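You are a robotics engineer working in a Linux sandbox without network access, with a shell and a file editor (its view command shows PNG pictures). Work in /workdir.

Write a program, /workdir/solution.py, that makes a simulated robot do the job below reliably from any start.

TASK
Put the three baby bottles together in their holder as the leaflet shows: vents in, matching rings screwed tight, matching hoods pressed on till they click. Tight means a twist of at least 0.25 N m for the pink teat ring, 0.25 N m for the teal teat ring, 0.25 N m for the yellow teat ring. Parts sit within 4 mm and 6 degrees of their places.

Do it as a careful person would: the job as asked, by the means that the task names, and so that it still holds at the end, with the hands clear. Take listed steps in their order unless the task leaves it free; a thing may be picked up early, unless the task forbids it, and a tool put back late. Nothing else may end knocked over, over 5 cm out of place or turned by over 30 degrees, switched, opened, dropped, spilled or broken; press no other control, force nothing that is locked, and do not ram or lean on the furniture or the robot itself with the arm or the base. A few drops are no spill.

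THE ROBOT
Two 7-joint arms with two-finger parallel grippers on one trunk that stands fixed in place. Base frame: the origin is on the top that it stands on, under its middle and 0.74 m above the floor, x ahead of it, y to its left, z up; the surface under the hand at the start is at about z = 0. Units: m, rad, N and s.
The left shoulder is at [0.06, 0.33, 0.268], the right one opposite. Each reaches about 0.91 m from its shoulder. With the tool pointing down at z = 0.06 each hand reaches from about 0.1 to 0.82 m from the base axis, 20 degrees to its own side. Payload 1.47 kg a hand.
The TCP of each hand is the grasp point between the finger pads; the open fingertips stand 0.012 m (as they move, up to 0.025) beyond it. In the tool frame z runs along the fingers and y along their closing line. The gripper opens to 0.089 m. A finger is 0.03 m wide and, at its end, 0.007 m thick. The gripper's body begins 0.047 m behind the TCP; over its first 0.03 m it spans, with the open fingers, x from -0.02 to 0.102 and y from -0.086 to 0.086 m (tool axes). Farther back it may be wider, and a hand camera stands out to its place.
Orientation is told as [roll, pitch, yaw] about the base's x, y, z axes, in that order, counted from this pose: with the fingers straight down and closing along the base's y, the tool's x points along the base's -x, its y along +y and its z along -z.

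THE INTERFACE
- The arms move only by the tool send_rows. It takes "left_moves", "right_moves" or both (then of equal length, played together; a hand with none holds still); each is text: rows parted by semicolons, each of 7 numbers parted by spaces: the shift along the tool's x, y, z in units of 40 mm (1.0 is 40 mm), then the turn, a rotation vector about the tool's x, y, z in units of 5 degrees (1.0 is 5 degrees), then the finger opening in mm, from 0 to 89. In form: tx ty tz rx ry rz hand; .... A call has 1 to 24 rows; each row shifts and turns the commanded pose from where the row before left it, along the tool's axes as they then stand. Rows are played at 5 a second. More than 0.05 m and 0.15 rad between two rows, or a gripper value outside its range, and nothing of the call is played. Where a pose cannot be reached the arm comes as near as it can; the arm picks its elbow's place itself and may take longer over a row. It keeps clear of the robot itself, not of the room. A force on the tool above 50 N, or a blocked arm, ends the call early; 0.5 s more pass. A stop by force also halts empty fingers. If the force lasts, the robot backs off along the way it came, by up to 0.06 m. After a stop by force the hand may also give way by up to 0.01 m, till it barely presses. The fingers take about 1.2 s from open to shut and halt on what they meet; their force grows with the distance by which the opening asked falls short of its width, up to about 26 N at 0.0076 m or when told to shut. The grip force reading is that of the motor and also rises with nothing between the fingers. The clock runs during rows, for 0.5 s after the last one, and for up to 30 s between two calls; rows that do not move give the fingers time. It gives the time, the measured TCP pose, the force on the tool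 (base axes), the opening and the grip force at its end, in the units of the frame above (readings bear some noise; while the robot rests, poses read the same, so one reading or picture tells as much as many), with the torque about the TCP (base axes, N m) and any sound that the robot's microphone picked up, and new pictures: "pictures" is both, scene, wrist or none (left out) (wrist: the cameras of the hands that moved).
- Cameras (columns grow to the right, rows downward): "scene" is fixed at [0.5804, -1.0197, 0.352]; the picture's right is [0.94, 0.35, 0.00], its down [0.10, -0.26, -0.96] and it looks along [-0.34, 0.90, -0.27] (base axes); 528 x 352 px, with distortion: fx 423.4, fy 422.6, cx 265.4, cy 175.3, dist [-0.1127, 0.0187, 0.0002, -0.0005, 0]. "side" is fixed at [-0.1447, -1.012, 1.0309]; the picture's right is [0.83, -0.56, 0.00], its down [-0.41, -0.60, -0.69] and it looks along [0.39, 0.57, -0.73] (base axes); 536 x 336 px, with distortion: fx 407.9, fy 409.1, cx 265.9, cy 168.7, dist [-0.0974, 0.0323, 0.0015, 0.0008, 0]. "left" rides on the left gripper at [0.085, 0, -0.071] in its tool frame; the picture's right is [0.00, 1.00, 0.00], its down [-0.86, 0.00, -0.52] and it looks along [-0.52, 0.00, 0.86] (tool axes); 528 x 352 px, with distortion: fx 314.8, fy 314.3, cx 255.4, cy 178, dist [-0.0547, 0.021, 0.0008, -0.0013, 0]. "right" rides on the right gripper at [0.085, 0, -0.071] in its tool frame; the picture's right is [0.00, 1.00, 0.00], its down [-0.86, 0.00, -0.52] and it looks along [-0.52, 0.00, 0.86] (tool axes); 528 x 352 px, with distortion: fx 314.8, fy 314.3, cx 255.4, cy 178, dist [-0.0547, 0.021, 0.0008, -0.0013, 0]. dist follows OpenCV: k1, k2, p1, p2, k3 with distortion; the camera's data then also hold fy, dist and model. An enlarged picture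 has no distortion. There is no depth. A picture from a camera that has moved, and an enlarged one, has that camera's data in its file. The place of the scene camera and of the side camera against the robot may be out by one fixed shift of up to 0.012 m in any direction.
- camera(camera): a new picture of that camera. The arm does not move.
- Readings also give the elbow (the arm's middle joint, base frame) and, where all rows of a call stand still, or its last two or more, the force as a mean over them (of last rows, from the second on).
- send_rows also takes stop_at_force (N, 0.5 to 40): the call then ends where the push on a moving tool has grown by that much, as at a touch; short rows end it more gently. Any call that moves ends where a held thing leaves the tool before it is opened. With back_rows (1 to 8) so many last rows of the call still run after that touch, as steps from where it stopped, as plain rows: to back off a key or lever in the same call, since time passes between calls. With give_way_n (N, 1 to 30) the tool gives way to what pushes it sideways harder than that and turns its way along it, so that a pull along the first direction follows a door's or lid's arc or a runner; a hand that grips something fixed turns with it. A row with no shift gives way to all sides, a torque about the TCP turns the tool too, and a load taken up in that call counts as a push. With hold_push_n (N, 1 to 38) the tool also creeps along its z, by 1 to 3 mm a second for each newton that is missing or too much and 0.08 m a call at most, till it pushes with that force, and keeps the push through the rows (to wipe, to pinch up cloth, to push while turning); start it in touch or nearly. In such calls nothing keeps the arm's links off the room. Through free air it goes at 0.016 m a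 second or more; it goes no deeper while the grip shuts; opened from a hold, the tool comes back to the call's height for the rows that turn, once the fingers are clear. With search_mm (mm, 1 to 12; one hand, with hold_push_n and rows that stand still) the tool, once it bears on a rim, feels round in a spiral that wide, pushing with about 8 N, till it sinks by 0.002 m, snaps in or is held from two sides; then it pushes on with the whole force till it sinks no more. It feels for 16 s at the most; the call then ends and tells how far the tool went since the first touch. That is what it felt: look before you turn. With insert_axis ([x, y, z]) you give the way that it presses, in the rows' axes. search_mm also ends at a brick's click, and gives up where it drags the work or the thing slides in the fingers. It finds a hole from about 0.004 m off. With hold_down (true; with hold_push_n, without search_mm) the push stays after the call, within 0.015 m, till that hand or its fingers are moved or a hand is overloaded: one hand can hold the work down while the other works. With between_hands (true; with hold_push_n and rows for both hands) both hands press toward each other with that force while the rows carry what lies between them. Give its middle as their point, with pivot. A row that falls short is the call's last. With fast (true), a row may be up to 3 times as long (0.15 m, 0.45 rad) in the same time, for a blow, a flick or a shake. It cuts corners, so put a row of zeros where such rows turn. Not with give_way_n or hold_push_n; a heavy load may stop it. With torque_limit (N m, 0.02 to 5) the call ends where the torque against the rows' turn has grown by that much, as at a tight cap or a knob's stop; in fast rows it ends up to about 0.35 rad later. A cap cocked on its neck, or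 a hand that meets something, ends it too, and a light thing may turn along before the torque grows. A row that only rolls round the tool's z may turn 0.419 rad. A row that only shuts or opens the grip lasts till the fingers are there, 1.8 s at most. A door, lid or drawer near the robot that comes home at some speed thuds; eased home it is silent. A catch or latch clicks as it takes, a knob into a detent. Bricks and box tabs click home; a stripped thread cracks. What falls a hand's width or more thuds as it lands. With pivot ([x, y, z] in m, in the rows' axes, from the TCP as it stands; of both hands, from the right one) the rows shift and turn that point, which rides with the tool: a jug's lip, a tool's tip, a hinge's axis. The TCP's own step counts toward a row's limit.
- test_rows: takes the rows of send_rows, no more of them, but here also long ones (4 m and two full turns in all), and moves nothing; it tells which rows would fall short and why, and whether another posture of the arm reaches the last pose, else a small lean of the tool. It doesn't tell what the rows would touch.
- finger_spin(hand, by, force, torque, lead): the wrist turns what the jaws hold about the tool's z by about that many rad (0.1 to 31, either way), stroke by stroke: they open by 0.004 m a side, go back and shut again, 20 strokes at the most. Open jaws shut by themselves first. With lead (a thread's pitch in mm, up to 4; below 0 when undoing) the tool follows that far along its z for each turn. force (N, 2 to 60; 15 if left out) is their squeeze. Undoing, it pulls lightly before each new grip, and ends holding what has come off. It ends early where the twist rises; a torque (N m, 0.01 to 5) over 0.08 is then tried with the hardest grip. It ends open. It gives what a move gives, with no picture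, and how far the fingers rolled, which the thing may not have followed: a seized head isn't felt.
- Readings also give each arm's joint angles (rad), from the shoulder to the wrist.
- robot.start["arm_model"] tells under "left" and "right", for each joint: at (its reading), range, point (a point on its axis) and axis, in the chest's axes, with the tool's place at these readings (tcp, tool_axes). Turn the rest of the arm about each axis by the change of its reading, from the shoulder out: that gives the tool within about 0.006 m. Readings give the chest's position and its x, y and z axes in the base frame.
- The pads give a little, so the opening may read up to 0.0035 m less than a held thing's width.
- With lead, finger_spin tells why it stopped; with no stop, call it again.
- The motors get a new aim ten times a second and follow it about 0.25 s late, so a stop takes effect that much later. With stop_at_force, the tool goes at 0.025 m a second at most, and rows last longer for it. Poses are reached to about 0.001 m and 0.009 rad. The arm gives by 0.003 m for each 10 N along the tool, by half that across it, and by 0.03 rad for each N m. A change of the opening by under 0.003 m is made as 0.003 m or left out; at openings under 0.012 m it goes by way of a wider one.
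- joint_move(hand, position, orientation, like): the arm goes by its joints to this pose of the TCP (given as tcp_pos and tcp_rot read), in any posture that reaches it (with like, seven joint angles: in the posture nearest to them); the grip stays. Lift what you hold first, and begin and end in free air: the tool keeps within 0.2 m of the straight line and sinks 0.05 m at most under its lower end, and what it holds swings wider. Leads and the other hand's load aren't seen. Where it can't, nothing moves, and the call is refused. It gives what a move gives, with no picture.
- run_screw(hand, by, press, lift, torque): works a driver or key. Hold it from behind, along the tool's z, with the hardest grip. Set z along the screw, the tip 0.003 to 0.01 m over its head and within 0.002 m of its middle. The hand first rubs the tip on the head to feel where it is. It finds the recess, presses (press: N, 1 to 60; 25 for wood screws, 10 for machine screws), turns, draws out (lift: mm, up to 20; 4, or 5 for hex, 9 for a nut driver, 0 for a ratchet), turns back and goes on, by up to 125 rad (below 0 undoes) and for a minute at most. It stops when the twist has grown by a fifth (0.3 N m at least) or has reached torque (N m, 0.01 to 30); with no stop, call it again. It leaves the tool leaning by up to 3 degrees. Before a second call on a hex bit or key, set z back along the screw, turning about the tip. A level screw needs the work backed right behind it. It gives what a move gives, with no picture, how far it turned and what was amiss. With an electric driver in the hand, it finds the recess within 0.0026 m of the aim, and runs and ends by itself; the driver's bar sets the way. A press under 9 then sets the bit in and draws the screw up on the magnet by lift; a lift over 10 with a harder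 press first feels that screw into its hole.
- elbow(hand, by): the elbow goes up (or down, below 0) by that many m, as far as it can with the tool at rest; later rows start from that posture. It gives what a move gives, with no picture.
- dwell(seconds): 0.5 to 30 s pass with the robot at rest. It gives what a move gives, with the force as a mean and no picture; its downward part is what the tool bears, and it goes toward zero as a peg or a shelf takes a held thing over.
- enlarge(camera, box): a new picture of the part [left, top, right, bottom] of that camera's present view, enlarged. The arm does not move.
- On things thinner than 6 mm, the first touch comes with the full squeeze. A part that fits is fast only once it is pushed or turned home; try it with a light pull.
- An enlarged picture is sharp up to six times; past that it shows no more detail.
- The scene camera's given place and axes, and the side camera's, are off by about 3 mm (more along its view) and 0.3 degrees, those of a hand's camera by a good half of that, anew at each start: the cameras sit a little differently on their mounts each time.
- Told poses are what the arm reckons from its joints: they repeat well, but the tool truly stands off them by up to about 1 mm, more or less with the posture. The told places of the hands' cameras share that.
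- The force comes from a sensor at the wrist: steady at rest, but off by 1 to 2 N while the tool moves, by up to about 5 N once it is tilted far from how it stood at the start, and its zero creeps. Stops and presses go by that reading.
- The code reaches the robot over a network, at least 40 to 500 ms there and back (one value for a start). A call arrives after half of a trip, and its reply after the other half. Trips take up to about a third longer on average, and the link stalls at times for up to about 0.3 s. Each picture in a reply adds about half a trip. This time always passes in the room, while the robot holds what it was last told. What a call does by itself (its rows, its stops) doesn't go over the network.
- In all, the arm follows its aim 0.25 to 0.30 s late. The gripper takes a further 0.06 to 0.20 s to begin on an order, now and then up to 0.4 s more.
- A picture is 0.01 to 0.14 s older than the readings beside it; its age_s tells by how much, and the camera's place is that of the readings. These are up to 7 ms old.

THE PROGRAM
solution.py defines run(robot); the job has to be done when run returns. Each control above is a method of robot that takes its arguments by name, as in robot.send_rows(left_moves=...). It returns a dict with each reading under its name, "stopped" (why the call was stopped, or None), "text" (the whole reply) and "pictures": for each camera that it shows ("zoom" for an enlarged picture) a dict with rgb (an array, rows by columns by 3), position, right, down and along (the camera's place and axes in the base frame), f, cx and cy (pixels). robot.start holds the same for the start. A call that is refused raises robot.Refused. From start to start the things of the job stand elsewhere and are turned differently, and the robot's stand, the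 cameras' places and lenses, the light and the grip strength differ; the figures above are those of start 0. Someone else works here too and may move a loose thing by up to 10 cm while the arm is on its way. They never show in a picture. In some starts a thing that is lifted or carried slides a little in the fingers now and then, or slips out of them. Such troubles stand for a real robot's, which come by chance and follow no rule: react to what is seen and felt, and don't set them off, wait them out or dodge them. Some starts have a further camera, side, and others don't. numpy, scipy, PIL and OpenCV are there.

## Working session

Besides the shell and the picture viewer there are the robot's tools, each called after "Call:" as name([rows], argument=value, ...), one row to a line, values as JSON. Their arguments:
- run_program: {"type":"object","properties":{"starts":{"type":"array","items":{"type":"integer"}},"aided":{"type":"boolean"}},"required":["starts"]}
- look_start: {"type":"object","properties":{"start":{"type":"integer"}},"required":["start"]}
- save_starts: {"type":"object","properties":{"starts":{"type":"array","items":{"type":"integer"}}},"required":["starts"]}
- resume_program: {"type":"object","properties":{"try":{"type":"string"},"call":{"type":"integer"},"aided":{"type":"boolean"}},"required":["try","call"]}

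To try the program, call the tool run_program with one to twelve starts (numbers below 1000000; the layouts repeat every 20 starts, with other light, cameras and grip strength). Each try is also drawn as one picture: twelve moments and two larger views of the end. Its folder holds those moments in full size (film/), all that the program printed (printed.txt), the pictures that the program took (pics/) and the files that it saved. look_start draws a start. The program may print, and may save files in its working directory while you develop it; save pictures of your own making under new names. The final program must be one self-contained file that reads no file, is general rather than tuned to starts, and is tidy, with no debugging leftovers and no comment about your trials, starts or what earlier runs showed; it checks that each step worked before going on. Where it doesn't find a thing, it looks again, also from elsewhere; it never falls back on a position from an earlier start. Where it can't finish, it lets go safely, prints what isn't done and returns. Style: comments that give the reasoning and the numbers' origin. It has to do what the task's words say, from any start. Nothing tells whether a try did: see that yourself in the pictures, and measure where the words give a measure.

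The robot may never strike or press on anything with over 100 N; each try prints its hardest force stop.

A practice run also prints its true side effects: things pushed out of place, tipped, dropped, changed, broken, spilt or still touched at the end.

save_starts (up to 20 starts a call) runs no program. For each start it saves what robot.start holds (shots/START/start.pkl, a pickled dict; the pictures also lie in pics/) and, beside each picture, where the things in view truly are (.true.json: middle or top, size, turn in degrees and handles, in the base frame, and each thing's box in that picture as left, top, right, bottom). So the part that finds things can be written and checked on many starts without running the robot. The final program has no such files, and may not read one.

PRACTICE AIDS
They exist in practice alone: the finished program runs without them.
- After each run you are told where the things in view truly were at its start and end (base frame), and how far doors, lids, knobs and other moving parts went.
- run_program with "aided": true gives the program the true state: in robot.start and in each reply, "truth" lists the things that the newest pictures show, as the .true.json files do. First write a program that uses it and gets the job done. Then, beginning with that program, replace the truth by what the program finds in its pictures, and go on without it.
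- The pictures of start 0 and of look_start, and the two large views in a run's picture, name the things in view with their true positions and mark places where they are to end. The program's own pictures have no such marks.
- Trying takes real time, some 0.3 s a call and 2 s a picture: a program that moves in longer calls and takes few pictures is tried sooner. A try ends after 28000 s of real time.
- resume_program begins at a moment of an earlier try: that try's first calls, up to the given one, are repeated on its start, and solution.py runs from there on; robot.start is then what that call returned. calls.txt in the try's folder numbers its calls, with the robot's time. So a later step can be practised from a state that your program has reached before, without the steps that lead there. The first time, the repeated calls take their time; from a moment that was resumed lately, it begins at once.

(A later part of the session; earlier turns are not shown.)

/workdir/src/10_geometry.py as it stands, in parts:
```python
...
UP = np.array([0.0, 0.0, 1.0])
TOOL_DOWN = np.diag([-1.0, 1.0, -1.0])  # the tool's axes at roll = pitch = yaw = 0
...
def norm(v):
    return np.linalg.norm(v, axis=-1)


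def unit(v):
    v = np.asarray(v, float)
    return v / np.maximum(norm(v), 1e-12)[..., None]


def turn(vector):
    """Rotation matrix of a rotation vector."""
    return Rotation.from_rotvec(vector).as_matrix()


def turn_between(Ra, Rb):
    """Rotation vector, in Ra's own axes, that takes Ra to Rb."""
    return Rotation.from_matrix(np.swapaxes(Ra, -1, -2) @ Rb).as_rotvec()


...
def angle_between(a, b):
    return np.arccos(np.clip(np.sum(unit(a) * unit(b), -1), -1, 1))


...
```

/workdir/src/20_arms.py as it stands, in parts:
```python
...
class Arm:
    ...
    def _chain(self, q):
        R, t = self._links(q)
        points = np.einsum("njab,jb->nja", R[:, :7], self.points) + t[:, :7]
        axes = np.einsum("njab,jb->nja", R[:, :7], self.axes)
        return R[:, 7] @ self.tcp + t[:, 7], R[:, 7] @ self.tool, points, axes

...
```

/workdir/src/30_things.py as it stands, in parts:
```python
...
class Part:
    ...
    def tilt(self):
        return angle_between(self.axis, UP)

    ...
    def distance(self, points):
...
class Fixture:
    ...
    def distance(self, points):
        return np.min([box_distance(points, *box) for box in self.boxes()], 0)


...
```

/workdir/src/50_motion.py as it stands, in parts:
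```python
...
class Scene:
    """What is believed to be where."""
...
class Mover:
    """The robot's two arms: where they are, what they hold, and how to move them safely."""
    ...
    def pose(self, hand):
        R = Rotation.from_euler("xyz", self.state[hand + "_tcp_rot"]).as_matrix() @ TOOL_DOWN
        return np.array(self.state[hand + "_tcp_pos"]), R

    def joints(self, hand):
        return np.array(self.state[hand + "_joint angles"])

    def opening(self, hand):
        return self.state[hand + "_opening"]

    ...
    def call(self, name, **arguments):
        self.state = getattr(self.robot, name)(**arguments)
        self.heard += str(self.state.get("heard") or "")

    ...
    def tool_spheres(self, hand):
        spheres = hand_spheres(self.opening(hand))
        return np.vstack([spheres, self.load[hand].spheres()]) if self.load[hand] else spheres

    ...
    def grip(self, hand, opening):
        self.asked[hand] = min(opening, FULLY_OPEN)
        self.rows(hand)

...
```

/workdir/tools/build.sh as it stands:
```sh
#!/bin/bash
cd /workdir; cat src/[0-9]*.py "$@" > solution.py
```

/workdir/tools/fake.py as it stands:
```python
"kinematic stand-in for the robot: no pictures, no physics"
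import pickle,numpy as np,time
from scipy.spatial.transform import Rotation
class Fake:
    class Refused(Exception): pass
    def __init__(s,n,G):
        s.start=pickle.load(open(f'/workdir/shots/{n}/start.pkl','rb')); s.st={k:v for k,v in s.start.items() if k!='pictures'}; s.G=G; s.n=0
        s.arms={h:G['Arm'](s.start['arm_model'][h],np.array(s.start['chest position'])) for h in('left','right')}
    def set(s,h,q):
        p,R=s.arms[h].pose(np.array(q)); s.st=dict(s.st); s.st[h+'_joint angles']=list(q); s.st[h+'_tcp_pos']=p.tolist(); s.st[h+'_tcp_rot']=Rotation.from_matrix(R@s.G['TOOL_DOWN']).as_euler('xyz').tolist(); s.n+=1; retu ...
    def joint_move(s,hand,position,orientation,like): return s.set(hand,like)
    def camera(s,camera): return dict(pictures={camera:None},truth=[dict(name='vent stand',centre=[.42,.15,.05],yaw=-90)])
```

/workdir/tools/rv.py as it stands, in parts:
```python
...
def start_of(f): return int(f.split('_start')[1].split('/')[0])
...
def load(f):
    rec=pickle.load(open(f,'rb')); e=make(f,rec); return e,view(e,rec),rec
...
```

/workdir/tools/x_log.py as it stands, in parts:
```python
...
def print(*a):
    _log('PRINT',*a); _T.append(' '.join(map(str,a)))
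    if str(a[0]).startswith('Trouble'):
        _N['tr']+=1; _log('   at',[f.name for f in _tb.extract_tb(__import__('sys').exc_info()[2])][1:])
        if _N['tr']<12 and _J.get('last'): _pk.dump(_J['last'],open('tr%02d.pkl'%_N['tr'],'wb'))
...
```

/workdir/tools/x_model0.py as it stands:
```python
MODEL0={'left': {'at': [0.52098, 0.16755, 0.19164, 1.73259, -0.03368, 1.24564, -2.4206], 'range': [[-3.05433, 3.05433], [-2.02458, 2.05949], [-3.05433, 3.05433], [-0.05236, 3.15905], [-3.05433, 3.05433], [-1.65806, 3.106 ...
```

```bash
cd /workdir; tools/build.sh; cat > /tmp/a.py <<'E'
import sys,re,glob; sys.path.insert(0,'/workdir/tools')
from rv import *
np.set_printoptions(precision=2,suppress=True,linewidth=200)
def el(m,h,q): 
    pts=m.arms[h]._chain(np.array([q],float))[2][0]; return pts[3],pts[5]
for f in sorted(glob.glob('runs/024_start*/log.txt')):
    s=start_of(f); m=Mover(Fake(s%20,vars(S)),Scene()); n=0
    for l in open(f):
        if ('JM' in l and 'held' not in l):
            h='left' if ' left ' in l else 'right'; A=[np.array(x.split(),float) for x in re.findall(r'\[([^\]]*)\]',l)]
            print(s,h[0],'like',*el(m,h,A[1]),'got',*el(m,h,A[2]))
for q in ([0,-.9,0,2.2,0,1.2,0],[0,-1.2,0,2.2,0,1.2,0]): print(*el(m,'left',q))
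E
OMP_NUM_THREADS=1 python3 /tmp/a.py
```

```text
0 r like [-0.1  -0.55  0.4 ] [-0.2  -0.51  0.74] got [ 0.07 -0.51  0.51] [-0.17 -0.53  0.76]
0 r like [ 0.05 -0.63  0.24] [-0.12 -0.46  0.49] got [ 0.22 -0.54  0.4 ] [-0.09 -0.45  0.53]
10 r like [-0.1  -0.52  0.44] [ 0.03 -0.3   0.68] got [-0.11 -0.29  0.51] [ 0.09 -0.26  0.8 ]
10 r like [-0.05 -0.56  0.42] [-0.02 -0.26  0.6 ] got [ 0.11 -0.43  0.55] [-0.08 -0.15  0.66]
12 l like [-0.09  0.5   0.46] [0.14 0.35 0.69] got [-0.02  0.38  0.55] [0.25 0.4  0.77]
15 l like [-0.14  0.28  0.49] [0.14 0.31 0.7 ] got [-0.    0.35  0.56] [0.27 0.3  0.78]
2 r like [-0.16 -0.53  0.24] [-0.32 -0.43  0.54] got [ 0.05 -0.51  0.51] [-0.28 -0.45  0.61]
4 r like [-0.18 -0.48  0.37] [-0.12 -0.26  0.64] got [ 0.02 -0.55  0.46] [-0.07 -0.27  0.65]
4 l like [-0.01  0.59  0.4 ] [0.03 0.26 0.5 ] got [-0.04  0.51  0.49] [-0.06  0.17  0.59]
4 l like [-0.22  0.24  0.24] [-0.02  0.13  0.51] got [-0.18  0.44  0.39] [-0.02  0.17  0.54]
4 r like [-0.22 -0.43  0.27] [-0.09 -0.22  0.52] got [-0.01 -0.46  0.53] [-0.14 -0.15  0.59]
4 r like [-0.02 -0.57  0.42] [-0.05 -0.25  0.55] got [ 0.17 -0.51  0.48] [-0.05 -0.25  0.56]
4 r like [ 0.06 -0.61  0.37] [ 0.01 -0.29  0.51] got [ 0.2  -0.56  0.4 ] [ 0.   -0.3   0.54]
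4 l like [-0.23  0.27  0.31] [0.03 0.18 0.53] got [-0.2   0.41  0.38] [0.03 0.2  0.55]
5 r like [-0.06 -0.57  0.4 ] [ 0.1  -0.25  0.42] got [ 0.11 -0.54  0.47] [ 0.01 -0.21  0.47]
5 r like [-0.16 -0.53  0.27] [ 0.04 -0.45  0.55] got [-0.06 -0.2   0.51] [ 0.08 -0.5   0.64]
5 r like [-0.08 -0.34  0.53] [ 0.27 -0.37  0.57] got [-0.07 -0.38  0.53] [ 0.27 -0.38  0.59]
5 r like [ 0.26 -0.55  0.25] [ 0.12 -0.37  0.52] got [-0.09 -0.54  0.42] [ 0.12 -0.35  0.62]
5 r like [ 0.14 -0.62  0.25] [ 0.09 -0.4   0.52] got [-0.16 -0.27  0.45] [ 0.16 -0.36  0.57]
[-0.14  0.33  0.49] [0.17 0.33 0.66]
[-0.19  0.33  0.42] [0.05 0.33 0.67]
```

```bash
cd /workdir; sed -n 62,74p runs/024_start12/calls.txt; grep -v "    rows" runs/024_start12/log.txt | awk '$1>100 && $1<140' | cut -c1-140 | head -9; cat > /tmp/t1.py <<'E'
np.set_printoptions(precision=2,suppress=True,linewidth=200)
def run(robot):
    if 'arm_model' not in robot.start: robot.start['arm_model']=MODEL0
    m=Mover(robot,Scene()); h='left'; b=m.joints(h); print(b,m.opening(h)); m.asked[h]=0
    def go(q,tag='',like=True):
        p,R=m.arms[h].pose(np.array(q,float)); q0=m.joints(h); t=m.state['t']
        try: m.call('joint_move',hand=h,position=p.tolist(),orientation=Rotation.from_matrix(R@TOOL_DOWN).as_euler('xyz').tolist(),**({'like':list(map(float,q))} if like else {})); ok='ok'
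        except robot.Refused as e: ok=str(e)[11:150]
        print(tag,ok,'%.1f'%(m.state['t']-t),np.array(q)-q0,'off',m.joints(h)-q); m.aim[h]=m.pose(h)
        return ok=='ok'
    T=np.array([1.19,-0.59,-0.19,1.93,1.15,-0.22,0.1]); E=np.eye(7)
    for rnd in range(2):
        for d in (T-b,(T-b)*.3,E[5]*.46,E[4]*-.38,E[1]*.15,E[6]*.5,E[5]*1.3):
            if go(b+d): go(b,'  back')
        m.grip(h,.089); print('OPEN')
E
tools/build.sh tools/x_model0.py /tmp/t1.py
```

```text
62 125.3 s camera
63 126.6 s send_rows
64 126.8 s camera
65 128.0 s send_rows
66 131.2 s send_rows
67 133.3 s send_rows
68 135.5 s send_rows
69 137.4 s joint_move
70 139.1 s joint_move
 102.5    11 #50    look 5 pink bottle moved [-0.5  0.6  0. ] ev 0.52/0.94 edge 46/53 err [-0.2  0.   0. ] tilt 0/0
 102.5    14 #50 pick left teal bottle lean 0 cost 0.8 at [0.0815 0.203  0.085 ] 
 106.8    14 #52     JM left off 2.90 None None [ 0.97  0.11  0.06  2.02 -0.01  1.01  0.13] [ 0.8  -1.04 -0.19  2.12  0.82  0.78  0.02] [ 0.
 124.1    14 #60 approach left teal bottle lean 0 cost 0.8 at [0.0815 0.203  0.085 ]
 125.1    14 #62    look 6 teal bottle moved [ 0.8 -1.1  0. ] ev 0.59/0.97 edge 84/92 err [ 0.2 -0.1 -0. ] tilt 0/0
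 126.6    14 #64    look 7 teal bottle moved [-0.4 -0.1  0.1] ev 0.61/0.97 edge 103/109 err [-0.1 -0.2  0. ] tilt 0/0
 135.5    15 #68 put left teal bottle lean 0 cost 0.1 at [ 0.2354 -0.0598  0.0931] teal
 139.1    15 #71   REFUSED joint_move it found no way there; nothing moved left [ 1.2  -0.74 -0.26  1.86  1.53 -0.68  0.14] [ 1.21 -0.45 -0.
 139.1    15 #72   REFUSED joint_move it found no way there; nothing moved left [ 1.2  -0.74 -0.26  1.86  1.53 -0.68  0.14] [ 1.19 -0.59 -0.
```

Call:
resume_program(try="024_start12", call=70)

```text
start 12: the program ran to its end; ended at 180 s after 28 calls; force stops 0; side effects: colic teal on the floor; picture: runs/029_start12/film.png
truly, at the start (base frame, m): bottle holder middle [0.235, -0.058, 0.016], turned 158.0 degrees; pink bottle middle [0.456, -0.066, 0.059], turned 9.0 degrees; vent tube middle [0.297, 0.363, 0.057], turned -122.0 degrees; teal bottle middle [0.082, 0.202, 0.059], turned 36.0 degrees; vent tube middle [0.274, 0.3, 0.015], turned -82.0 degrees; yellow bottle middle [0.184, 0.104, 0.059], turned -37.0 degrees; vent tube middle [0.449, 0.296, 0.013], turned 20.0 degrees; pink teat ring middle [0.086, -0.501, 0.031], turned -134.0 degrees; pink bottle hood middle [0.434, -0.359, 0.026], turned 112.0 degrees; teal teat ring middle [0.235, -0.375, 0.031], turned -177.0 degrees; teal bottle hood middle [0.332, -0.532, 0.026], turned 29.0 degrees; yellow teat ring middle [0.309, -0.263, 0.031], turned 108.0 degrees; yellow bottle hood middle [0.192, -0.267, 0.026], turned -140.0 degrees; vent stand middle [0.314, 0.243, 0.052], turned -95.0 degrees; leaflet middle [0.627, -0.016, 0.133], turned -86.0 degrees
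truly, at the end (base frame, m): bottle holder middle [0.235, -0.058, 0.016], turned 158.0 degrees; pink bottle middle [0.315, -0.091, 0.067], turned 8.0 degrees; vent tube middle [0.297, 0.363, 0.057], turned -122.0 degrees; teal bottle middle [0.602, 0.658, -0.712], turned -105.0 degrees; vent tube middle [0.274, 0.3, 0.015], turned -82.0 degrees; yellow bottle middle [0.184, 0.104, 0.059], turned -37.0 degrees; vent tube middle [0.449, 0.296, 0.013], turned 20.0 degrees; pink teat ring middle [0.086, -0.501, 0.031], turned -134.0 degrees; pink bottle hood middle [0.434, -0.359, 0.026], turned 112.0 degrees; teal teat ring middle [0.235, -0.375, 0.031], turned -177.0 degrees; teal bottle hood middle [0.332, -0.532, 0.026], turned 29.0 degrees; yellow teat ring middle [0.309, -0.263, 0.031], turned 108.0 degrees; yellow bottle hood middle [0.192, -0.267, 0.026], turned -140.0 degrees
k ok 1.1 [ 0.05 -0.05 -0.04 -0.03  0.13 -0.16 -0.03] off [-0.06  0.01  0.02  0.01  0.02  0.04  0.02]
 ok 1.5 [ 0.06 -0.01 -0.02 -0.01 -0.02  0.42 -0.02] off [-0.01  0.    0.01  0.   -0.01 -0.    0.02]
  back ok 1.5 [ 0.01 -0.   -0.01  0.    0.01 -0.46 -0.02] off [-0.06  0.01  0.02  0.01  0.02  0.04  0.01]
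 ok 1.4 [ 0.06 -0.01 -0.02 -0.01 -0.4  -0.04 -0.01] off [-0.08  0.01  0.02  0.02 -0.02  0.04  0.07]
  back ok 1.4 [ 0.08 -0.01 -0.02 -0.02  0.4  -0.04 -0.07] off [-0.06  0.01  0.02  0.01  0.02  0.04  0.01]
 ok 1.2 [ 0.06  0.14 -0.02 -0.01 -0.02 -0.04 -0.01] off [-0.07  0.01  0.03  0.01  0.02  0.04  0.01]
  back ok 1.1 [ 0.07 -0.16 -0.03 -0.01 -0.02 -0.04 -0.01] off [-0.06  0.01  0.02  0.    0.03  0.04  0.01]
 ok 1.5 [ 0.06 -0.01 -0.02 -0.   -0.03 -0.04  0.49] off [-0.06  0.01  0.02  0.    0.03  0.04  0.01]
  back ok 1.6 [ 0.06 -0.01 -0.02 -0.   -0.03 -0.04 -0.51] off [-0.06  0.01  0.02  0.    0.02  0.04  0.01]
  way there; nothing moved 0.0 [ 0.06 -0.01 -0.02 -0.   -0.02  1.26 -0.01] off [-0.06  0.01  0.02  0.    0.02 -1.26  0.01]
OPEN
 ok 1.4 [ 0.04  0.14  0.05  0.07 -0.41  0.42 -0.05] off [-0.01  0.01  0.02 -0.02  0.09  0.01 -0.08]
  back ok 2.3 [ 0.03 -0.16 -0.08 -0.05  0.3  -0.46  0.12] off [-0.06  0.01  0.02  0.    0.03  0.04  0.  ]
 ok 1.9 [ 0.06  0.03  0.    0.02 -0.14  0.1  -0.01] off [-0.05  0.01  0.02 -0.01  0.04  0.03 -0.01]
  back ok 1.3 [ 0.06 -0.05 -0.04 -0.02  0.08 -0.17  0.02] off [-0.06  0.01  0.02 -0.    0.04  0.04 -0.01]
 ok 1.5 [ 0.06 -0.01 -0.02  0.   -0.04  0.42  0.01] off [-0.04  0.01  0.01 -0.01  0.03  0.02 -0.01]
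  back ok 1.5 [ 0.04 -0.01 -0.01  0.01 -0.03 -0.48  0.01] off [-0.06  0.01  0.02  0.    0.03  0.04  0.  ]
 ok 1.6 [ 0.06 -0.01 -0.02 -0.   -0.41 -0.04  0.  ] off [-0.08  0.01  0.02  0.01  0.01  0.05  0.04]
  back ok 1.4 [ 0.08 -0.01 -0.02 -0.01  0.37 -0.05 -0.04] off [-0.05  0.01  0.02  0.01  0.01  0.03  0.01]
 ok 1.2 [ 0.05  0.14 -0.02 -0.01 -0.01 -0.03 -0.01] off [-0.05  0.01  0.02 -0.    0.03  0.03 -0.01]
  back ok 1.9 [ 0.05 -0.16 -0.02  0.   -0.03 -0.03  0.01] off [-0.06  0.01  0.02  0.    0.02  0.04  0.01]
 ok 1.6 [ 0.06 -0.01 -0.02 -0.   -0.02 -0.04  0.49] off [-0.07  0.02  0.02 -0.01  0.05  0.05 -0.01]
  back ok 1.5 [ 0.07 -0.02 -0.02  0.01 -0.05 -0.05 -0.49] off [-0.07  0.02  0.02 -0.    0.04  0.04  0.  ]
 ok 3.2 [ 0.07 -0.02 -0.02  0.   -0.04  1.26  0.  ] off [-0.03  0.01  0.01 -0.    0.01  0.02  0.  ]
  back ok 2.4 [ 0.03 -0.01 -0.01  0.   -0.01 -1.32 -0.  ] off [-0.06  0.01  0.01 -0.    0.04  0.04 -0.01]
OPEN
```

```bash
cd /workdir; head -5 runs/029_start12/printed.txt
```

```text
[ 1.2  -0.74 -0.26  1.86  1.53 -0.68  0.14] 0.0557
  way there; nothing moved 0.0 [-0.01  0.15  0.07  0.07 -0.38  0.46 -0.04] off [ 0.01 -0.15 -0.07 -0.07  0.38 -0.46  0.04]
 ok 1.4 [-0.    0.05  0.02  0.02 -0.11  0.14 -0.01] off [-0.05  0.01  0.01  0.01 -0.02  0.03  0.04]
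  back ok 1.1 [ 0.05 -0.05 -0.04 -0.03  0.13 -0.16 -0.03] off [-0.06  0.01  0.02  0.01  0.02  0.04  0.02]
 ok 1.5 [ 0.06 -0.01 -0.02 -0.01 -0.02  0.42 -0.02] off [-0.01  0.    0.01  0.   -0.01 -0.    0.02]
```

```bash
cd /workdir; tools/build.sh; cat > /tmp/a.py <<'E'
import sys,re,glob; sys.path.insert(0,'/workdir/tools')
from rv import *
np.set_printoptions(precision=2,suppress=True,linewidth=200)
def feat(m,h,a,b,tag):
    Q=a+(b-a)*np.linspace(0,1,21)[:,None]; P,R=m.arms[h].pose(Q); tilt=angle_between(R[:,:,2],-UP); up=R[:,2,:]
    ua=angle_between(up,up[0]); ub=angle_between(up,up[-1]); tot=ua[-1]
    rot=norm(turn_between(R[0],R[-1])); path=norm(turn_between(R[:-1],R[1:])).sum()
    print(tag,'z %.2f %.2f %.2f'%(P[0,2],P[:,2].max(),P[-1,2]),'d %.2f'%norm(P[0]-P[-1]),'tilt %.2f %.2f..%.2f %.2f'%(tilt[0],tilt.min(),tilt.max(),tilt[-1]),'up: total %.2f extra %.2f'%(tot,(ua+ub).max()-tot),'rot %.2f path %.2f'%(rot,path),'dq %.2f'%np.abs(b-a).max())
m=Mover(Fake(12,vars(S)),Scene()); b=np.array([1.2,-0.74,-0.26,1.86,1.53,-0.68,0.14]); T=np.array([1.19,-0.59,-0.19,1.93,1.15,-0.22,0.1]); E=np.eye(7)
for d,t in zip((T-b,(T-b)*.3,E[5]*.46,E[4]*-.38,E[1]*.15,E[6]*.5,E[5]*1.3),'REF ok ok ok ok ok REF'.split()): feat(m,'left',b,b+d,t)
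feat(m,'left',np.array([-0.042,0.906,0.637,0.927,-0.367,1.777,-2.789]),np.array([1.133,0.578,0.068,1.216,0.197,2.372,0.265]),'AB')
seen=set()
for f in sorted(glob.glob('runs/024_start*/log.txt')):
    s=start_of(f); m=Mover(Fake(s%20,vars(S)),Scene()); n=0
    for l in open(f):
        if 'REFUSED' in l:
            h='left' if ' left ' in l else 'right'; A=[np.array(x.split(),float) for x in re.findall(r'\[([^\]]*)\]',l)]
            key=tuple(A[1].round(1))
            if key in seen or n>2: continue
            seen.add(key); n+=1; feat(m,h,A[0],A[1],'R%d'%s)
E
OMP_NUM_THREADS=1 python3 /tmp/a.py
```

```text
REF z 0.76 0.79 0.78 d 0.22 tilt 1.81 1.81..1.90 1.85 up: total 0.66 extra 0.01 rot 0.76 path 0.76 dq 0.46
ok z 0.76 0.78 0.78 d 0.06 tilt 1.81 1.81..1.88 1.88 up: total 0.20 extra 0.00 rot 0.22 path 0.22 dq 0.14
ok z 0.76 0.81 0.81 d 0.12 tilt 1.81 1.81..1.95 1.95 up: total 0.20 extra 0.00 rot 0.46 path 0.46 dq 0.46
ok z 0.76 0.83 0.83 d 0.08 tilt 1.81 1.81..2.04 2.04 up: total 0.35 extra 0.00 rot 0.38 path 0.38 dq 0.38
ok z 0.76 0.76 0.73 d 0.08 tilt 1.81 1.72..1.81 1.72 up: total 0.15 extra 0.00 rot 0.15 path 0.15 dq 0.15
ok z 0.76 0.76 0.76 d 0.00 tilt 1.81 1.81..1.81 1.81 up: total 0.49 extra 0.00 rot 0.50 path 0.50 dq 0.50
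REF z 0.76 0.84 0.84 d 0.31 tilt 1.81 1.81..2.02 2.00 up: total 0.53 extra 0.02 rot 1.30 path 1.30 dq 1.30
AB z 0.18 0.30 0.30 d 0.52 tilt 0.36 0.36..1.04 1.04 up: total 1.41 extra 0.55 rot 2.47 path 2.60 dq 3.05
R0 z 0.25 0.29 0.29 d 0.22 tilt 0.71 0.71..1.25 1.25 up: total 0.69 extra 0.00 rot 1.46 path 1.48 dq 1.30
R0 z 0.61 0.61 0.30 d 0.36 tilt 0.57 0.57..1.05 1.05 up: total 1.61 extra 0.31 rot 2.40 path 2.42 dq 1.86
R0 z 0.18 0.29 0.29 d 0.36 tilt 0.12 0.12..1.25 1.25 up: total 1.37 extra 0.68 rot 2.70 path 3.86 dq 3.66
R1 z 0.23 0.45 0.44 d 0.48 tilt 0.62 0.62..1.28 1.23 up: total 0.61 extra 0.22 rot 2.04 path 2.09 dq 1.43
R1 z 0.25 0.42 0.42 d 0.19 tilt 0.62 0.62..1.51 1.51 up: total 0.94 extra 0.01 rot 1.39 path 1.40 dq 2.03
R1 z 0.88 0.88 0.25 d 0.65 tilt 2.56 0.43..2.56 0.43 up: total 2.26 extra 0.02 rot 2.26 path 2.48 dq 1.64
R10 z 0.18 0.52 0.52 d 0.58 tilt 0.29 0.05..1.55 1.55 up: total 1.68 extra 0.14 rot 2.04 path 2.34 dq 1.96
R12 z 0.76 0.79 0.65 d 0.42 tilt 1.81 1.43..1.90 1.43 up: total 1.26 extra 0.08 rot 1.53 path 1.54 dq 0.90
R12 z 0.76 0.79 0.78 d 0.22 tilt 1.81 1.81..1.90 1.85 up: total 0.66 extra 0.01 rot 0.76 path 0.76 dq 0.46
R12 z 0.76 0.79 0.65 d 0.42 tilt 1.81 1.43..1.90 1.43 up: total 1.13 extra 0.09 rot 1.43 path 1.45 dq 0.91
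R13 z 0.36 0.36 0.18 d 0.41 tilt 1.10 0.00..1.10 0.00 up: total 1.10 extra 0.19 rot 1.62 path 1.75 dq 1.36
R13 z 0.25 0.48 0.48 d 0.48 tilt 0.00 0.00..1.29 1.29 up: total 1.29 extra 0.03 rot 1.36 path 1.63 dq 1.40
R13 z 0.35 0.46 0.46 d 0.19 tilt 0.90 0.90..1.28 1.28 up: total 0.38 extra 0.01 rot 0.51 path 0.53 dq 0.53
R15 z 0.25 0.59 0.59 d 0.46 tilt 0.00 0.00..1.57 1.57 up: total 1.57 extra 0.14 rot 1.69 path 1.81 dq 1.35
R15 z 0.33 0.44 0.44 d 0.20 tilt 0.92 0.92..1.26 1.26 up: total 0.51 extra 0.05 rot 0.89 path 0.91 dq 0.75
R15 z 0.34 0.34 0.28 d 0.09 tilt 1.11 0.98..1.12 0.98 up: total 0.23 extra 0.02 rot 0.51 path 0.51 dq 0.44
R19 z 0.39 0.68 0.68 d 0.32 tilt 1.13 1.13..1.48 1.45 up: total 0.54 extra 0.10 rot 0.99 path 1.02 dq 0.83
R19 z 0.74 0.75 0.70 d 0.21 tilt 1.81 1.62..1.81 1.62 up: total 0.42 extra 0.02 rot 0.72 path 0.73 dq 0.60
R19 z 0.74 0.75 0.70 d 0.21 tilt 1.81 1.61..1.81 1.61 up: total 0.42 extra 0.02 rot 0.72 path 0.73 dq 0.61
R2 z 0.18 0.31 0.31 d 0.45 tilt 0.28 0.23..1.08 1.08 up: total 1.35 extra 0.13 rot 1.59 path 1.70 dq 1.36
R2 z 0.18 0.33 0.33 d 0.39 tilt 0.51 0.51..1.11 1.11 up: total 1.19 extra 0.11 rot 1.21 path 1.37 dq 1.67
R2 z 0.18 0.26 0.26 d 0.22 tilt 0.51 0.51..0.89 0.89 up: total 0.69 extra 0.02 rot 0.71 path 0.73 dq 0.84
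R3 z 0.20 0.39 0.36 d 0.34 tilt 0.67 0.67..1.14 0.81 up: total 0.44 extra 0.50 rot 1.20 path 1.45 dq 1.64
R3 z 0.20 0.37 0.37 d 0.28 tilt 0.67 0.67..1.13 1.13 up: total 0.52 extra 0.03 rot 0.72 path 0.74 dq 0.82
R4 z 0.18 0.38 0.38 d 0.25 tilt 0.52 0.52..1.31 1.31 up: total 1.78 extra 0.19 rot 1.93 path 2.08 dq 1.93
R4 z 0.33 0.33 0.24 d 0.09 tilt 1.07 1.00..1.07 1.05 up: total 1.43 extra 0.02 rot 1.43 path 1.46 dq 1.20
R5 z 0.17 0.31 0.31 d 0.30 tilt 0.66 0.66..1.06 0.97 up: total 0.62 extra 0.15 rot 1.03 path 1.25 dq 1.15
R5 z 0.17 0.28 0.28 d 0.21 tilt 0.66 0.66..1.04 1.04 up: total 0.48 extra 0.00 rot 0.63 path 0.66 dq 0.58
R9 z 0.25 0.50 0.50 d 0.50 tilt 0.00 0.00..1.33 1.32 up: total 1.33 extra 0.26 rot 1.83 path 1.99 dq 1.38
R9 z 0.36 0.48 0.48 d 0.20 tilt 0.94 0.94..1.30 1.30 up: total 0.51 extra 0.02 rot 0.73 path 0.74 dq 0.52
R9 z 0.36 0.50 0.48 d 0.32 tilt 0.94 0.94..1.33 1.19 up: total 0.88 extra 0.18 rot 1.54 path 1.58 dq 1.04
```

```bash
cd /workdir; cat > /tmp/a.py <<'E'
import sys,re,glob; sys.path.insert(0,'/workdir/tools')
from rv import *
np.set_printoptions(precision=3,suppress=True,linewidth=200)
m=Mover(Fake(0,vars(S)),Scene()); arm=m.arms['right']
for a,b,c in (([.98,.24,-.02,1.87,.12,1.11,-2.25],[.26,-.42,.09,1.18,-.04,2.11,-.27],[.85,.06,-.1,1.7,.15,1.36,-1.77]),([-.13,.14,-.02,1.96,.09,1.3,.29],[1.23,-.44,-.12,1.92,.21,1.24,.13],[.33,-.07,-.01,1.94,.15,1.28,.22])):
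    a,b,c=map(np.array,(a,b,c)); k=np.linspace(0,1,201); P,R=arm.pose(a+(b-a)*k[:,None]); p,r=arm.pose(c)
    i=norm(P-p).argmin(); j=norm(turn_between(R,r)).argmin(); print('joint line: pos',k[i],norm(P-p)[i],'rot',k[j],norm(turn_between(R,r))[j])
    P2=P[0]+(P[-1]-P[0])*k[:,None]; R2=R[0]@turn(turn_between(R[0],R[-1])*k[:,None])
    i=norm(P2-p).argmin(); j=norm(turn_between(R2,r)).argmin(); print('cart line: pos',k[i],norm(P2-p)[i],'rot',k[j],norm(turn_between(R2,r))[j])
e,v,rec=load('runs/024_start4/v032.pkl'); m=e.mover; arm=m.arms['left']; h=m.load['left']
A=np.array([-0.042,0.906,0.637,0.927,-0.367,1.777,-2.789]); B=np.array([1.133,0.578,0.068,1.216,0.197,2.372,0.265]); k=np.linspace(0,1,11)
P,R=arm.pose(A+(B-A)*k[:,None]); P2=P[0]+(P[-1]-P[0])*k[:,None]; R2=R[0]@turn(turn_between(R[0],R[-1])*k[:,None])
sp=m.tool_spheres('left')
for i in range(11):
    out=[]
    for p,r in ((P[i],R[i]),(P2[i],R2[i])):
        c=p+sp[:,:3]@r.T; d=m.scene.distance(c)-sp[:,3]; out+=[p+r@h.base,round(d.min(),3),d.argmin()]
    print(*out)
E
OMP_NUM_THREADS=1 python3 /tmp/a.py
```

```text
joint line: pos 0.27 0.007125027212395372 rot 0.27 0.06521504880993227
cart line: pos 0.26 0.08863526494734611 rot 0.26 0.024327482714084744
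joint line: pos 0.375 0.0026429442728086536 rot 0.375 0.011724020216866242
cart line: pos 0.365 0.10639594214193769 rot 0.37 0.10339369965164709
[0.52  0.174 0.151] 0.047 65 [0.52  0.174 0.151] 0.047 65
[0.478 0.112 0.161] 0.054 70 [0.477 0.14  0.154] 0.048 70
[0.436 0.056 0.167] 0.058 75 [0.436 0.108 0.156] 0.051 70
[0.395 0.01  0.17 ] 0.062 76 [0.399 0.079 0.157] 0.055 70
[ 0.355 -0.027  0.17 ] 0.048 70 [0.363 0.053 0.158] 0.075 71
[ 0.316 -0.054  0.168] 0.032 70 [0.329 0.031 0.159] 0.072 70
[ 0.279 -0.069  0.165] 0.037 70 [0.296 0.012 0.161] 0.065 70
[ 0.245 -0.073  0.165] 0.031 70 [ 0.263 -0.003  0.165] 0.049 70
[ 0.213 -0.067  0.168] 0.037 70 [ 0.229 -0.015  0.172] 0.045 70
[ 0.183 -0.053  0.176] 0.056 70 [ 0.194 -0.024  0.181] 0.06 70
[ 0.157 -0.032  0.192] 0.065 70 [ 0.157 -0.032  0.192] 0.065 70
```

```bash
cd /workdir; cat > /tmp/a.py <<'E'
import sys,re,glob; sys.path.insert(0,'/workdir/tools')
from rv import *
np.set_printoptions(precision=3,suppress=True,linewidth=200)
def geo(a,b,k): return turn(unit(np.cross(a,b))*angle_between(a,b)*k[:,None])@a
def level(R,k):
    U=geo(R[0][2],R[-1][2],k); out=[]
    for r,u in zip(R,U):
        w=r@u; out.append(turn(unit(np.cross(w,UP))*angle_between(w,UP))@r)
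    return np.array(out)
m=Mover(Fake(0,vars(S)),Scene()); arm=m.arms['right']
for a,b,c in (([.98,.24,-.02,1.87,.12,1.11,-2.25],[.26,-.42,.09,1.18,-.04,2.11,-.27],[.85,.06,-.1,1.7,.15,1.36,-1.77]),([-.13,.14,-.02,1.96,.09,1.3,.29],[1.23,-.44,-.12,1.92,.21,1.24,.13],[.33,-.07,-.01,1.94,.15,1.28,.22])):
    a,b,c=map(np.array,(a,b,c)); k=np.linspace(0,1,201); P,R=arm.pose(a+(b-a)*k[:,None]); p,r=arm.pose(c)
    j=norm(turn_between(R,r)).argmin(); print('joint line',k[j],norm(turn_between(R,r))[j],'up',R[j][2],'true',r[2],'ends',R[0][2],R[-1][2])
    R2=level(R,k); j=norm(turn_between(R2,r)).argmin(); print('levelled',k[j],norm(turn_between(R2,r))[j],R2[j][2])
e,v,rec=load('runs/024_start4/v032.pkl'); m=e.mover; arm=m.arms['left']; h=m.load['left']
A=np.array([-0.042,0.906,0.637,0.927,-0.367,1.777,-2.789]); B=np.array([1.133,0.578,0.068,1.216,0.197,2.372,0.265]); k=np.linspace(0,1,11)
P,R=arm.pose(A+(B-A)*k[:,None]); R2=level(R,k); R3=R[0]@turn(turn_between(R[0],R[-1])*k[:,None])
sp=m.tool_spheres('left')
for i in range(11):
    out=[]
    for p,r in ((P[i],R2[i]),(P[i],R3[i])):
        c=p+sp[:,:3]@r.T; d=m.scene.distance(c)-sp[:,3]; out+=[p+r@h.base,round(d.min(),3),d.argmin()]
    print(*out)
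E
OMP_NUM_THREADS=1 python3 /tmp/a.py
```

```text
joint line 0.27 0.06521504880993227 up [ 0.073  0.026 -0.997] true [ 0.134  0.047 -0.99 ] ends [ 0.127 -0.001 -0.992] [ 0.241  0.133 -0.961]
levelled 0.275 0.027986498860936012 [ 0.159  0.036 -0.987]
joint line 0.375 0.011724020216866242 up [-0.036 -0.128 -0.991] true [-0.043 -0.137 -0.99 ] ends [-0.267  0.002 -0.964] [ 0.359 -0.306 -0.882]
levelled 0.375 0.019144106472197813 [-0.031 -0.123 -0.992]
[0.52  0.174 0.151] 0.047 65 [0.52  0.174 0.151] 0.047 65
[0.485 0.107 0.142] 0.036 70 [0.482 0.114 0.147] 0.041 70
[0.453 0.048 0.135] 0.031 70 [0.444 0.062 0.143] 0.038 70
[ 0.424 -0.002  0.131] 0.056 75 [0.407 0.019 0.141] 0.052 70
[ 0.399 -0.04   0.13 ] 0.058 70 [ 0.37  -0.014  0.139] 0.053 70
[ 0.373 -0.062  0.132] 0.025 70 [ 0.334 -0.038  0.14 ] 0.016 70
[ 0.342 -0.071  0.137] 0.005 70 [ 0.298 -0.053  0.144] 0.016 70
[ 0.304 -0.069  0.146] 0.015 70 [ 0.263 -0.059  0.151] 0.018 70
[ 0.259 -0.06   0.158] 0.027 70 [ 0.228 -0.057  0.161] 0.029 70
[ 0.209 -0.047  0.174] 0.045 70 [ 0.193 -0.048  0.175] 0.051 70
[ 0.157 -0.032  0.192] 0.065 70 [ 0.157 -0.032  0.192] 0.065 70
```

```bash
cd /workdir
awk '$1>=715 && $1<=775' runs/024_start2/log.txt | cut -c1-150 | sed 's/stopped in row/stop/; s/the torque grew.*/TQ/' | tail -32;  grep -v "    rows" runs/024_start2/log.txt | grep "screw\|approach.*\(ring\|-60\)" | tail -4 | cut -c1-150
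```

```text
 733.1    33 #532     rows l 1  [0.3804, -0.191, 0.1394] F [3.3, -2.2, 4.9] Tz 0.1 op 0.0688  
 733.9    33 #533     rows l 1  [0.3785, -0.1925, 0.1427] F [0.2, -3.5, 8.0] Tz 0.05 op 0.0552  
 735.8    33 #534     rows l 1  [0.3785, -0.1928, 0.1427] F [-0.8, -1.1, 10.2] Tz -0.06 op 0.0552  
 736.6    33 #535     rows l 21 {'torque_limit': 0.08} [0.3779, -0.1918, 0.1426] F [-0.7, 2.3, 2.0] Tz -0.19 op 0.0544 stop 2 (left hand): t
 737.5    33 #536     rows l 20 {'torque_limit': 0.08} [0.3767, -0.1907, 0.143] F [-2.8, 4.6, 3.4] Tz -0.19 op 0.0536 stop 2 (left hand): th
 738.4    33 #537     rows l 20 {'torque_limit': 0.08} [0.3748, -0.1882, 0.1434] F [-3.1, 6.4, 3.6] Tz 0.03 op 0.0499 stop 2 (left hand): th
 739.2    33 #538     rows l 1  [0.3748, -0.1878, 0.1439] F [1.5, 0.5, 0.2] Tz 0.01 op 0.0691  
 741.0    33 #539     rows l 1  [0.3764, -0.1909, 0.1438] F [0.6, 0.4, 1.9] Tz -0.03 op 0.0691  
 741.9    33 #540     rows l 1  [0.3823, -0.1924, 0.1396] F [0.2, 0.9, 4.1] Tz -0.06 op 0.0696  
 742.7    33 #541     rows l 1  [0.3816, -0.1917, 0.1394] F [2.9, -1.8, 3.5] Tz 0.09 op 0.0696  
 743.5    33 #542     rows l 1  [0.3809, -0.1903, 0.1395] F [3.5, -2.2, 5.0] Tz 0.14 op 0.0696  
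 744.3    33 #543     rows l 1  [0.3779, -0.1926, 0.1427] F [-0.3, -2.3, 10.1] Tz -0.09 op 0.0547  
 746.2    33 #544     rows l 21 {'torque_limit': 0.08} [0.3773, -0.1915, 0.1426] F [-1.1, 3.6, 2.7] Tz -0.31 op 0.0541 stop 2 (left hand): t
 747.1    33 #545     rows l 20 {'torque_limit': 0.08} [0.3762, -0.1898, 0.1429] F [-2.4, 4.1, 3.7] Tz -0.15 op 0.0525 stop 2 (left hand): t
 748.0    33 #546     rows l 20 {'torque_limit': 0.08} [0.3756, -0.1865, 0.144] F [-3.8, 6.4, 4.8] Tz 0.13 op 0.0472 stop 3 (left hand): the
 749.0    33 #547     rows l 20 {'torque_limit': 0.08} [0.3737, -0.1822, 0.1452] F [-5.5, 10.6, 6.8] Tz 0.01 op 0.0352 stop 2 (left hand): t
 749.9    33 #548     rows l 19 {'torque_limit': 0.08} [0.3746, -0.1772, 0.1423] F [0.1, 3.9, -0.2] Tz 0.06 op 0.0 stop 3 (left hand): the t
 750.9    33 #549     rows l 19 {'torque_limit': 0.08} [0.3794, -0.1754, 0.1421] F [-0.3, 1.1, 0.4] Tz 0.03 op 0.0 stop 4 (left hand): the h
 752.7    33 #550     rows l 15 {'torque_limit': 0.08} [0.4006, -0.1801, 0.143] F [-0.2, 18.4, 8.1] Tz -0.03 op 0.0  
 756.3    33 #551     rows l 1  [0.4062, -0.1716, 0.1414] F [3.2, 8.7, 0.3] Tz 0.13 op 0.0691  
 759.7    33 #552     rows l 15  [0.3676, -0.1768, 0.1413] F [-6.4, 7.4, 3.8] Tz -0.41 op 0.0701  
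 763.8    33 #553     rows l 1  [0.371, -0.1842, 0.1397] F [-16.6, 23.6, 11.7] Tz -0.95 op 0.0704  
 764.6    33 #554     rows l 1  [0.3742, -0.1893, 0.1389] F [-26.6, 32.7, 16.6] Tz -1.45 op 0.0715  
 765.5    33 #555     rows l 1  [0.3748, -0.1888, 0.138] F [0.1, 2.3, 0.4] Tz -0.06 op 0.0712 stop 1 (left hand): the force on the tool pass
 766.3    33 #555 PRINT Trouble: the left hand did not get there: stop 1 (left hand): the force on the tool passed its limit at 53 N (the re
 766.3    33 #555    at ['step', 'g', 'screw', 'slide']
 766.3    33 #556     rows l 3  [0.3787, -0.191, 0.2093] F [0.2, -1.0, -0.5] Tz 0.02 op 0.068  
 768.1    33 #557     rows l 2  [0.3792, -0.1908, 0.2386] F [0.1, -1.0, -1.0] Tz 0.02 op 0.068  
 769.1    33 #558     rows r 1  [0.3995, -0.2157, 0.0763] F [0.9, 0.2, 0.4] Tz 0.13 op 0.068  
 770.3    33 #559     rows r 3  [0.3656, -0.2645, 0.104] F [1.0, -0.1, 0.4] Tz 0.14 op 0.068  
 771.5    33 #560     rows r 5  [0.3439, -0.3259, 0.1931] F [0.7, 0.0, 0.7] Tz 0.12 op 0.068  
 773.1    33 #560 survey
 483.2    30 #339 screw teal teat ring
 498.4    32 #345 approach right teal bottle lean -60 cost 1.8 at [ 0.3779 -0.1999  0.071 ]
 507.0    32 #352 approach left teal teat ring lean 0 cost 0.4 at [ 0.3812 -0.1919  0.1431]
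 766.3    33 #555    at ['step', 'g', 'screw', 'slide']
```

```bash
cd /workdir; awk '$1>=770 && $1<=850' runs/024_start5/log.txt | cut -c1-130 | sed 's/stopped in row/stop/; s/the torque grew.*/TQ/' | tail -24;  grep -v "    rows" runs/024_start5/log.txt | grep "screw\|approach.*\(ring\|-60\)" | awk '$1<850' | tail -3 | cut -c1-150; echo; awk '$1>=596 && $1<=612' runs/024_start15/log.txt | cut -c1-150;  grep "push" runs/024_start15/log.txt | head -2
```

```text
 819.3    54 #391     rows l 4 {'torque_limit': 0.08} [0.241, -0.0607, 0.1366] F [0.1, -0.3, 0.5] Tz -0.27 op 0.056 stop
 820.5    54 #392     rows l 4 {'torque_limit': 0.08} [0.241, -0.0607, 0.1366] F [-0.1, -0.1, -0.4] Tz -0.38 op 0.056 stopped in r
 821.7    54 #393     rows l 4 {'torque_limit': 0.08} [0.2412, -0.0606, 0.1366] F [0.3, -0.6, -0.5] Tz -0.29 op 0.056 stopped in r
 823.0    54 #394     rows l 4 {'torque_limit': 0.08} [0.2413, -0.0605, 0.1366] F [0.7, -0.1, 0.2] Tz -0.36 op 0.056 stopped in ro
 824.2    54 #395     rows l 3 {'torque_limit': 0.08} [0.2413, -0.0605, 0.1366] F [0.5, -0.4, 0.1] Tz -0.4 op 0.056 stop
 825.4    54 #396     rows l 3 {'torque_limit': 0.08} [0.2412, -0.0605, 0.1365] F [0.4, -0.1, -0.2] Tz -0.33 op 0.056 stopped in r
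 826.8    54 #397     rows l 3 {'torque_limit': 0.08} [0.241, -0.0605, 0.1365] F [0.0, 0.9, 0.2] Tz -0.38 op 0.056 stop 
 828.0    54 #398     rows l 2 {'torque_limit': 0.08} [0.2406, -0.0603, 0.1366] F [-1.7, 1.2, 0.4] Tz -0.52 op 0.056 stopped in ro
 829.2    54 #399     rows l 2 {'torque_limit': 0.08} [0.2411, -0.0603, 0.1367] F [-0.7, 0.6, 0.0] Tz -0.49 op 0.056 stopped in ro
 830.5    54 #400     rows l 2 {'torque_limit': 0.08} [0.2413, -0.0603, 0.1368] F [-0.3, 0.3, -0.1] Tz -0.53 op 0.056 stopped in r
 831.8    54 #401     rows l 1 {'torque_limit': 0.08} [0.2415, -0.0604, 0.1368] F [-0.1, -0.7, -0.4] Tz -0.03 op 0.056 stopped in 
 833.1    54 #402     rows l 1 {'torque_limit': 0.08} [0.2416, -0.0604, 0.1368] F [-0.2, 0.1, 0.4] Tz 0.05 op 0.056 stop
 834.3    54 #403     rows l 1  [0.2417, -0.0604, 0.1368] F [0.4, -0.5, -0.4] Tz 0.0 op 0.0692  
 835.8    54 #404     rows l 14  [0.2415, -0.0583, 0.1369] F [5.1, 1.6, -0.3] Tz -0.27 op 0.0696  
 839.5    54 #405     rows l 1  [0.2423, -0.0588, 0.1369] F [4.8, 2.8, -1.4] Tz -0.28 op 0.0696  
 840.6    54 #406     rows l 1  [0.241, -0.06, 0.1373] F [6.8, 4.6, -2.7] Tz -0.41 op 0.0696  
 841.7    54 #407     rows l 1  [0.2376, -0.064, 0.1399] F [0.5, -0.6, -0.5] Tz 0.0 op 0.0692  
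 842.8    54 #407 PRINT Trouble: the left hand did not get there: out of reach.
 842.8    54 #407    at ['step', 'g', 'screw', 'slide']
 842.8    54 #408     rows l 3  [0.2406, -0.0614, 0.2084] F [0.1, -0.8, -0.4] Tz -0.02 op 0.0692  
 845.4    54 #409     rows l 2  [0.24, -0.0619, 0.2388] F [0.1, -0.7, -0.2] Tz 0.0 op 0.0692  
 847.0    54 #410     rows r 1  [0.2386, -0.0575, 0.0716] F [0.0, -1.1, -0.7] Tz 0.11 op 0.068  
 848.4    54 #411     rows r 3  [0.1998, -0.0168, 0.1043] F [0.0, -1.2, -0.9] Tz 0.13 op 0.068  
 849.9    54 #412     rows r 5  [0.1622, 0.0233, 0.1998] F [0.0, -1.3, -0.8] Tz 0.13 op 0.068  
 716.3    54 #346 approach left pink teat ring lean 0 cost 0.5 at [ 0.2411 -0.0614  0.1431]
 842.8    54 #407    at ['step', 'g', 'screw', 'slide']
    (self.screw if stack[-1].shape is RING else self.click)(planner, stack)

 599.2    52 #330     rows l 1  [0.1423, 0.6956, 0.3474] F [-0.8, 0.5, -0.2] Tz 0.0 op 0.0124  
 605.6    52 #332 approach left blue vent lean -87 cost 3.3 at [0.2768 0.2627 0.0433]
 605.6    52 #333     rows l 1  [0.2382, 0.2979, 0.1687] F [-1.1, 0.2, 0.0] Tz 0.05 op 0.0124  
 606.4    52 #334    look 38 blue vent moved [-0.  -0.2  0.3] ev 0.97/0.98 edge 111/111 err [-0.5 -0.6  0. ] tilt 80/80
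 606.4    52 #335     rows l 3  [0.2517, 0.2847, 0.0997] F [-1.3, -0.4, 0.3] Tz 0.08 op 0.0124  
 607.8    52 #336    look 39 blue vent moved [-0.7 -0.5  0.2] ev 0.69/0.97 edge 96/96 err [-1.2 -1.1  0.2] tilt 81/80
 607.8    52 #337     rows l 1  [0.252, 0.2839, 0.0987] F [-1.3, -0.2, 0.3] Tz 0.08 op 0.0124  
 608.9    52 #338     rows l 1  [0.2521, 0.2838, 0.0988] F [-1.2, 0.1, 0.4] Tz 0.06 op 0.0124  
 609.7    52 #339     rows l 1  [0.2521, 0.2839, 0.0988] F [-1.3, 0.0, 0.2] Tz 0.08 op 0.0124  
 610.5    52 #339 PRINT Trouble: the left hand did not get there: out of reach.
 610.5    52 #339    at ['step', 'g', 'push', 'g', 'approach', 'slide']
 610.5    52 #340     rows l 1  [0.2526, 0.2848, 0.099] F [-1.1, 0.1, 0.2] Tz 0.05 op 0.0124  
 611.3    52 #341     rows l 3  [0.2377, 0.297, 0.1692] F [-1.2, -0.1, -0.1] Tz 0.07 op 0.0124  
 222.4    20 #148 push left blue vent lean -110 cost 2.1 at [0.3415 0.3634 0.0384] 
 285.6    25 #181 push left blue vent lean -110 cost 2.8 at [0.3201 0.3471 0.0338] 
```

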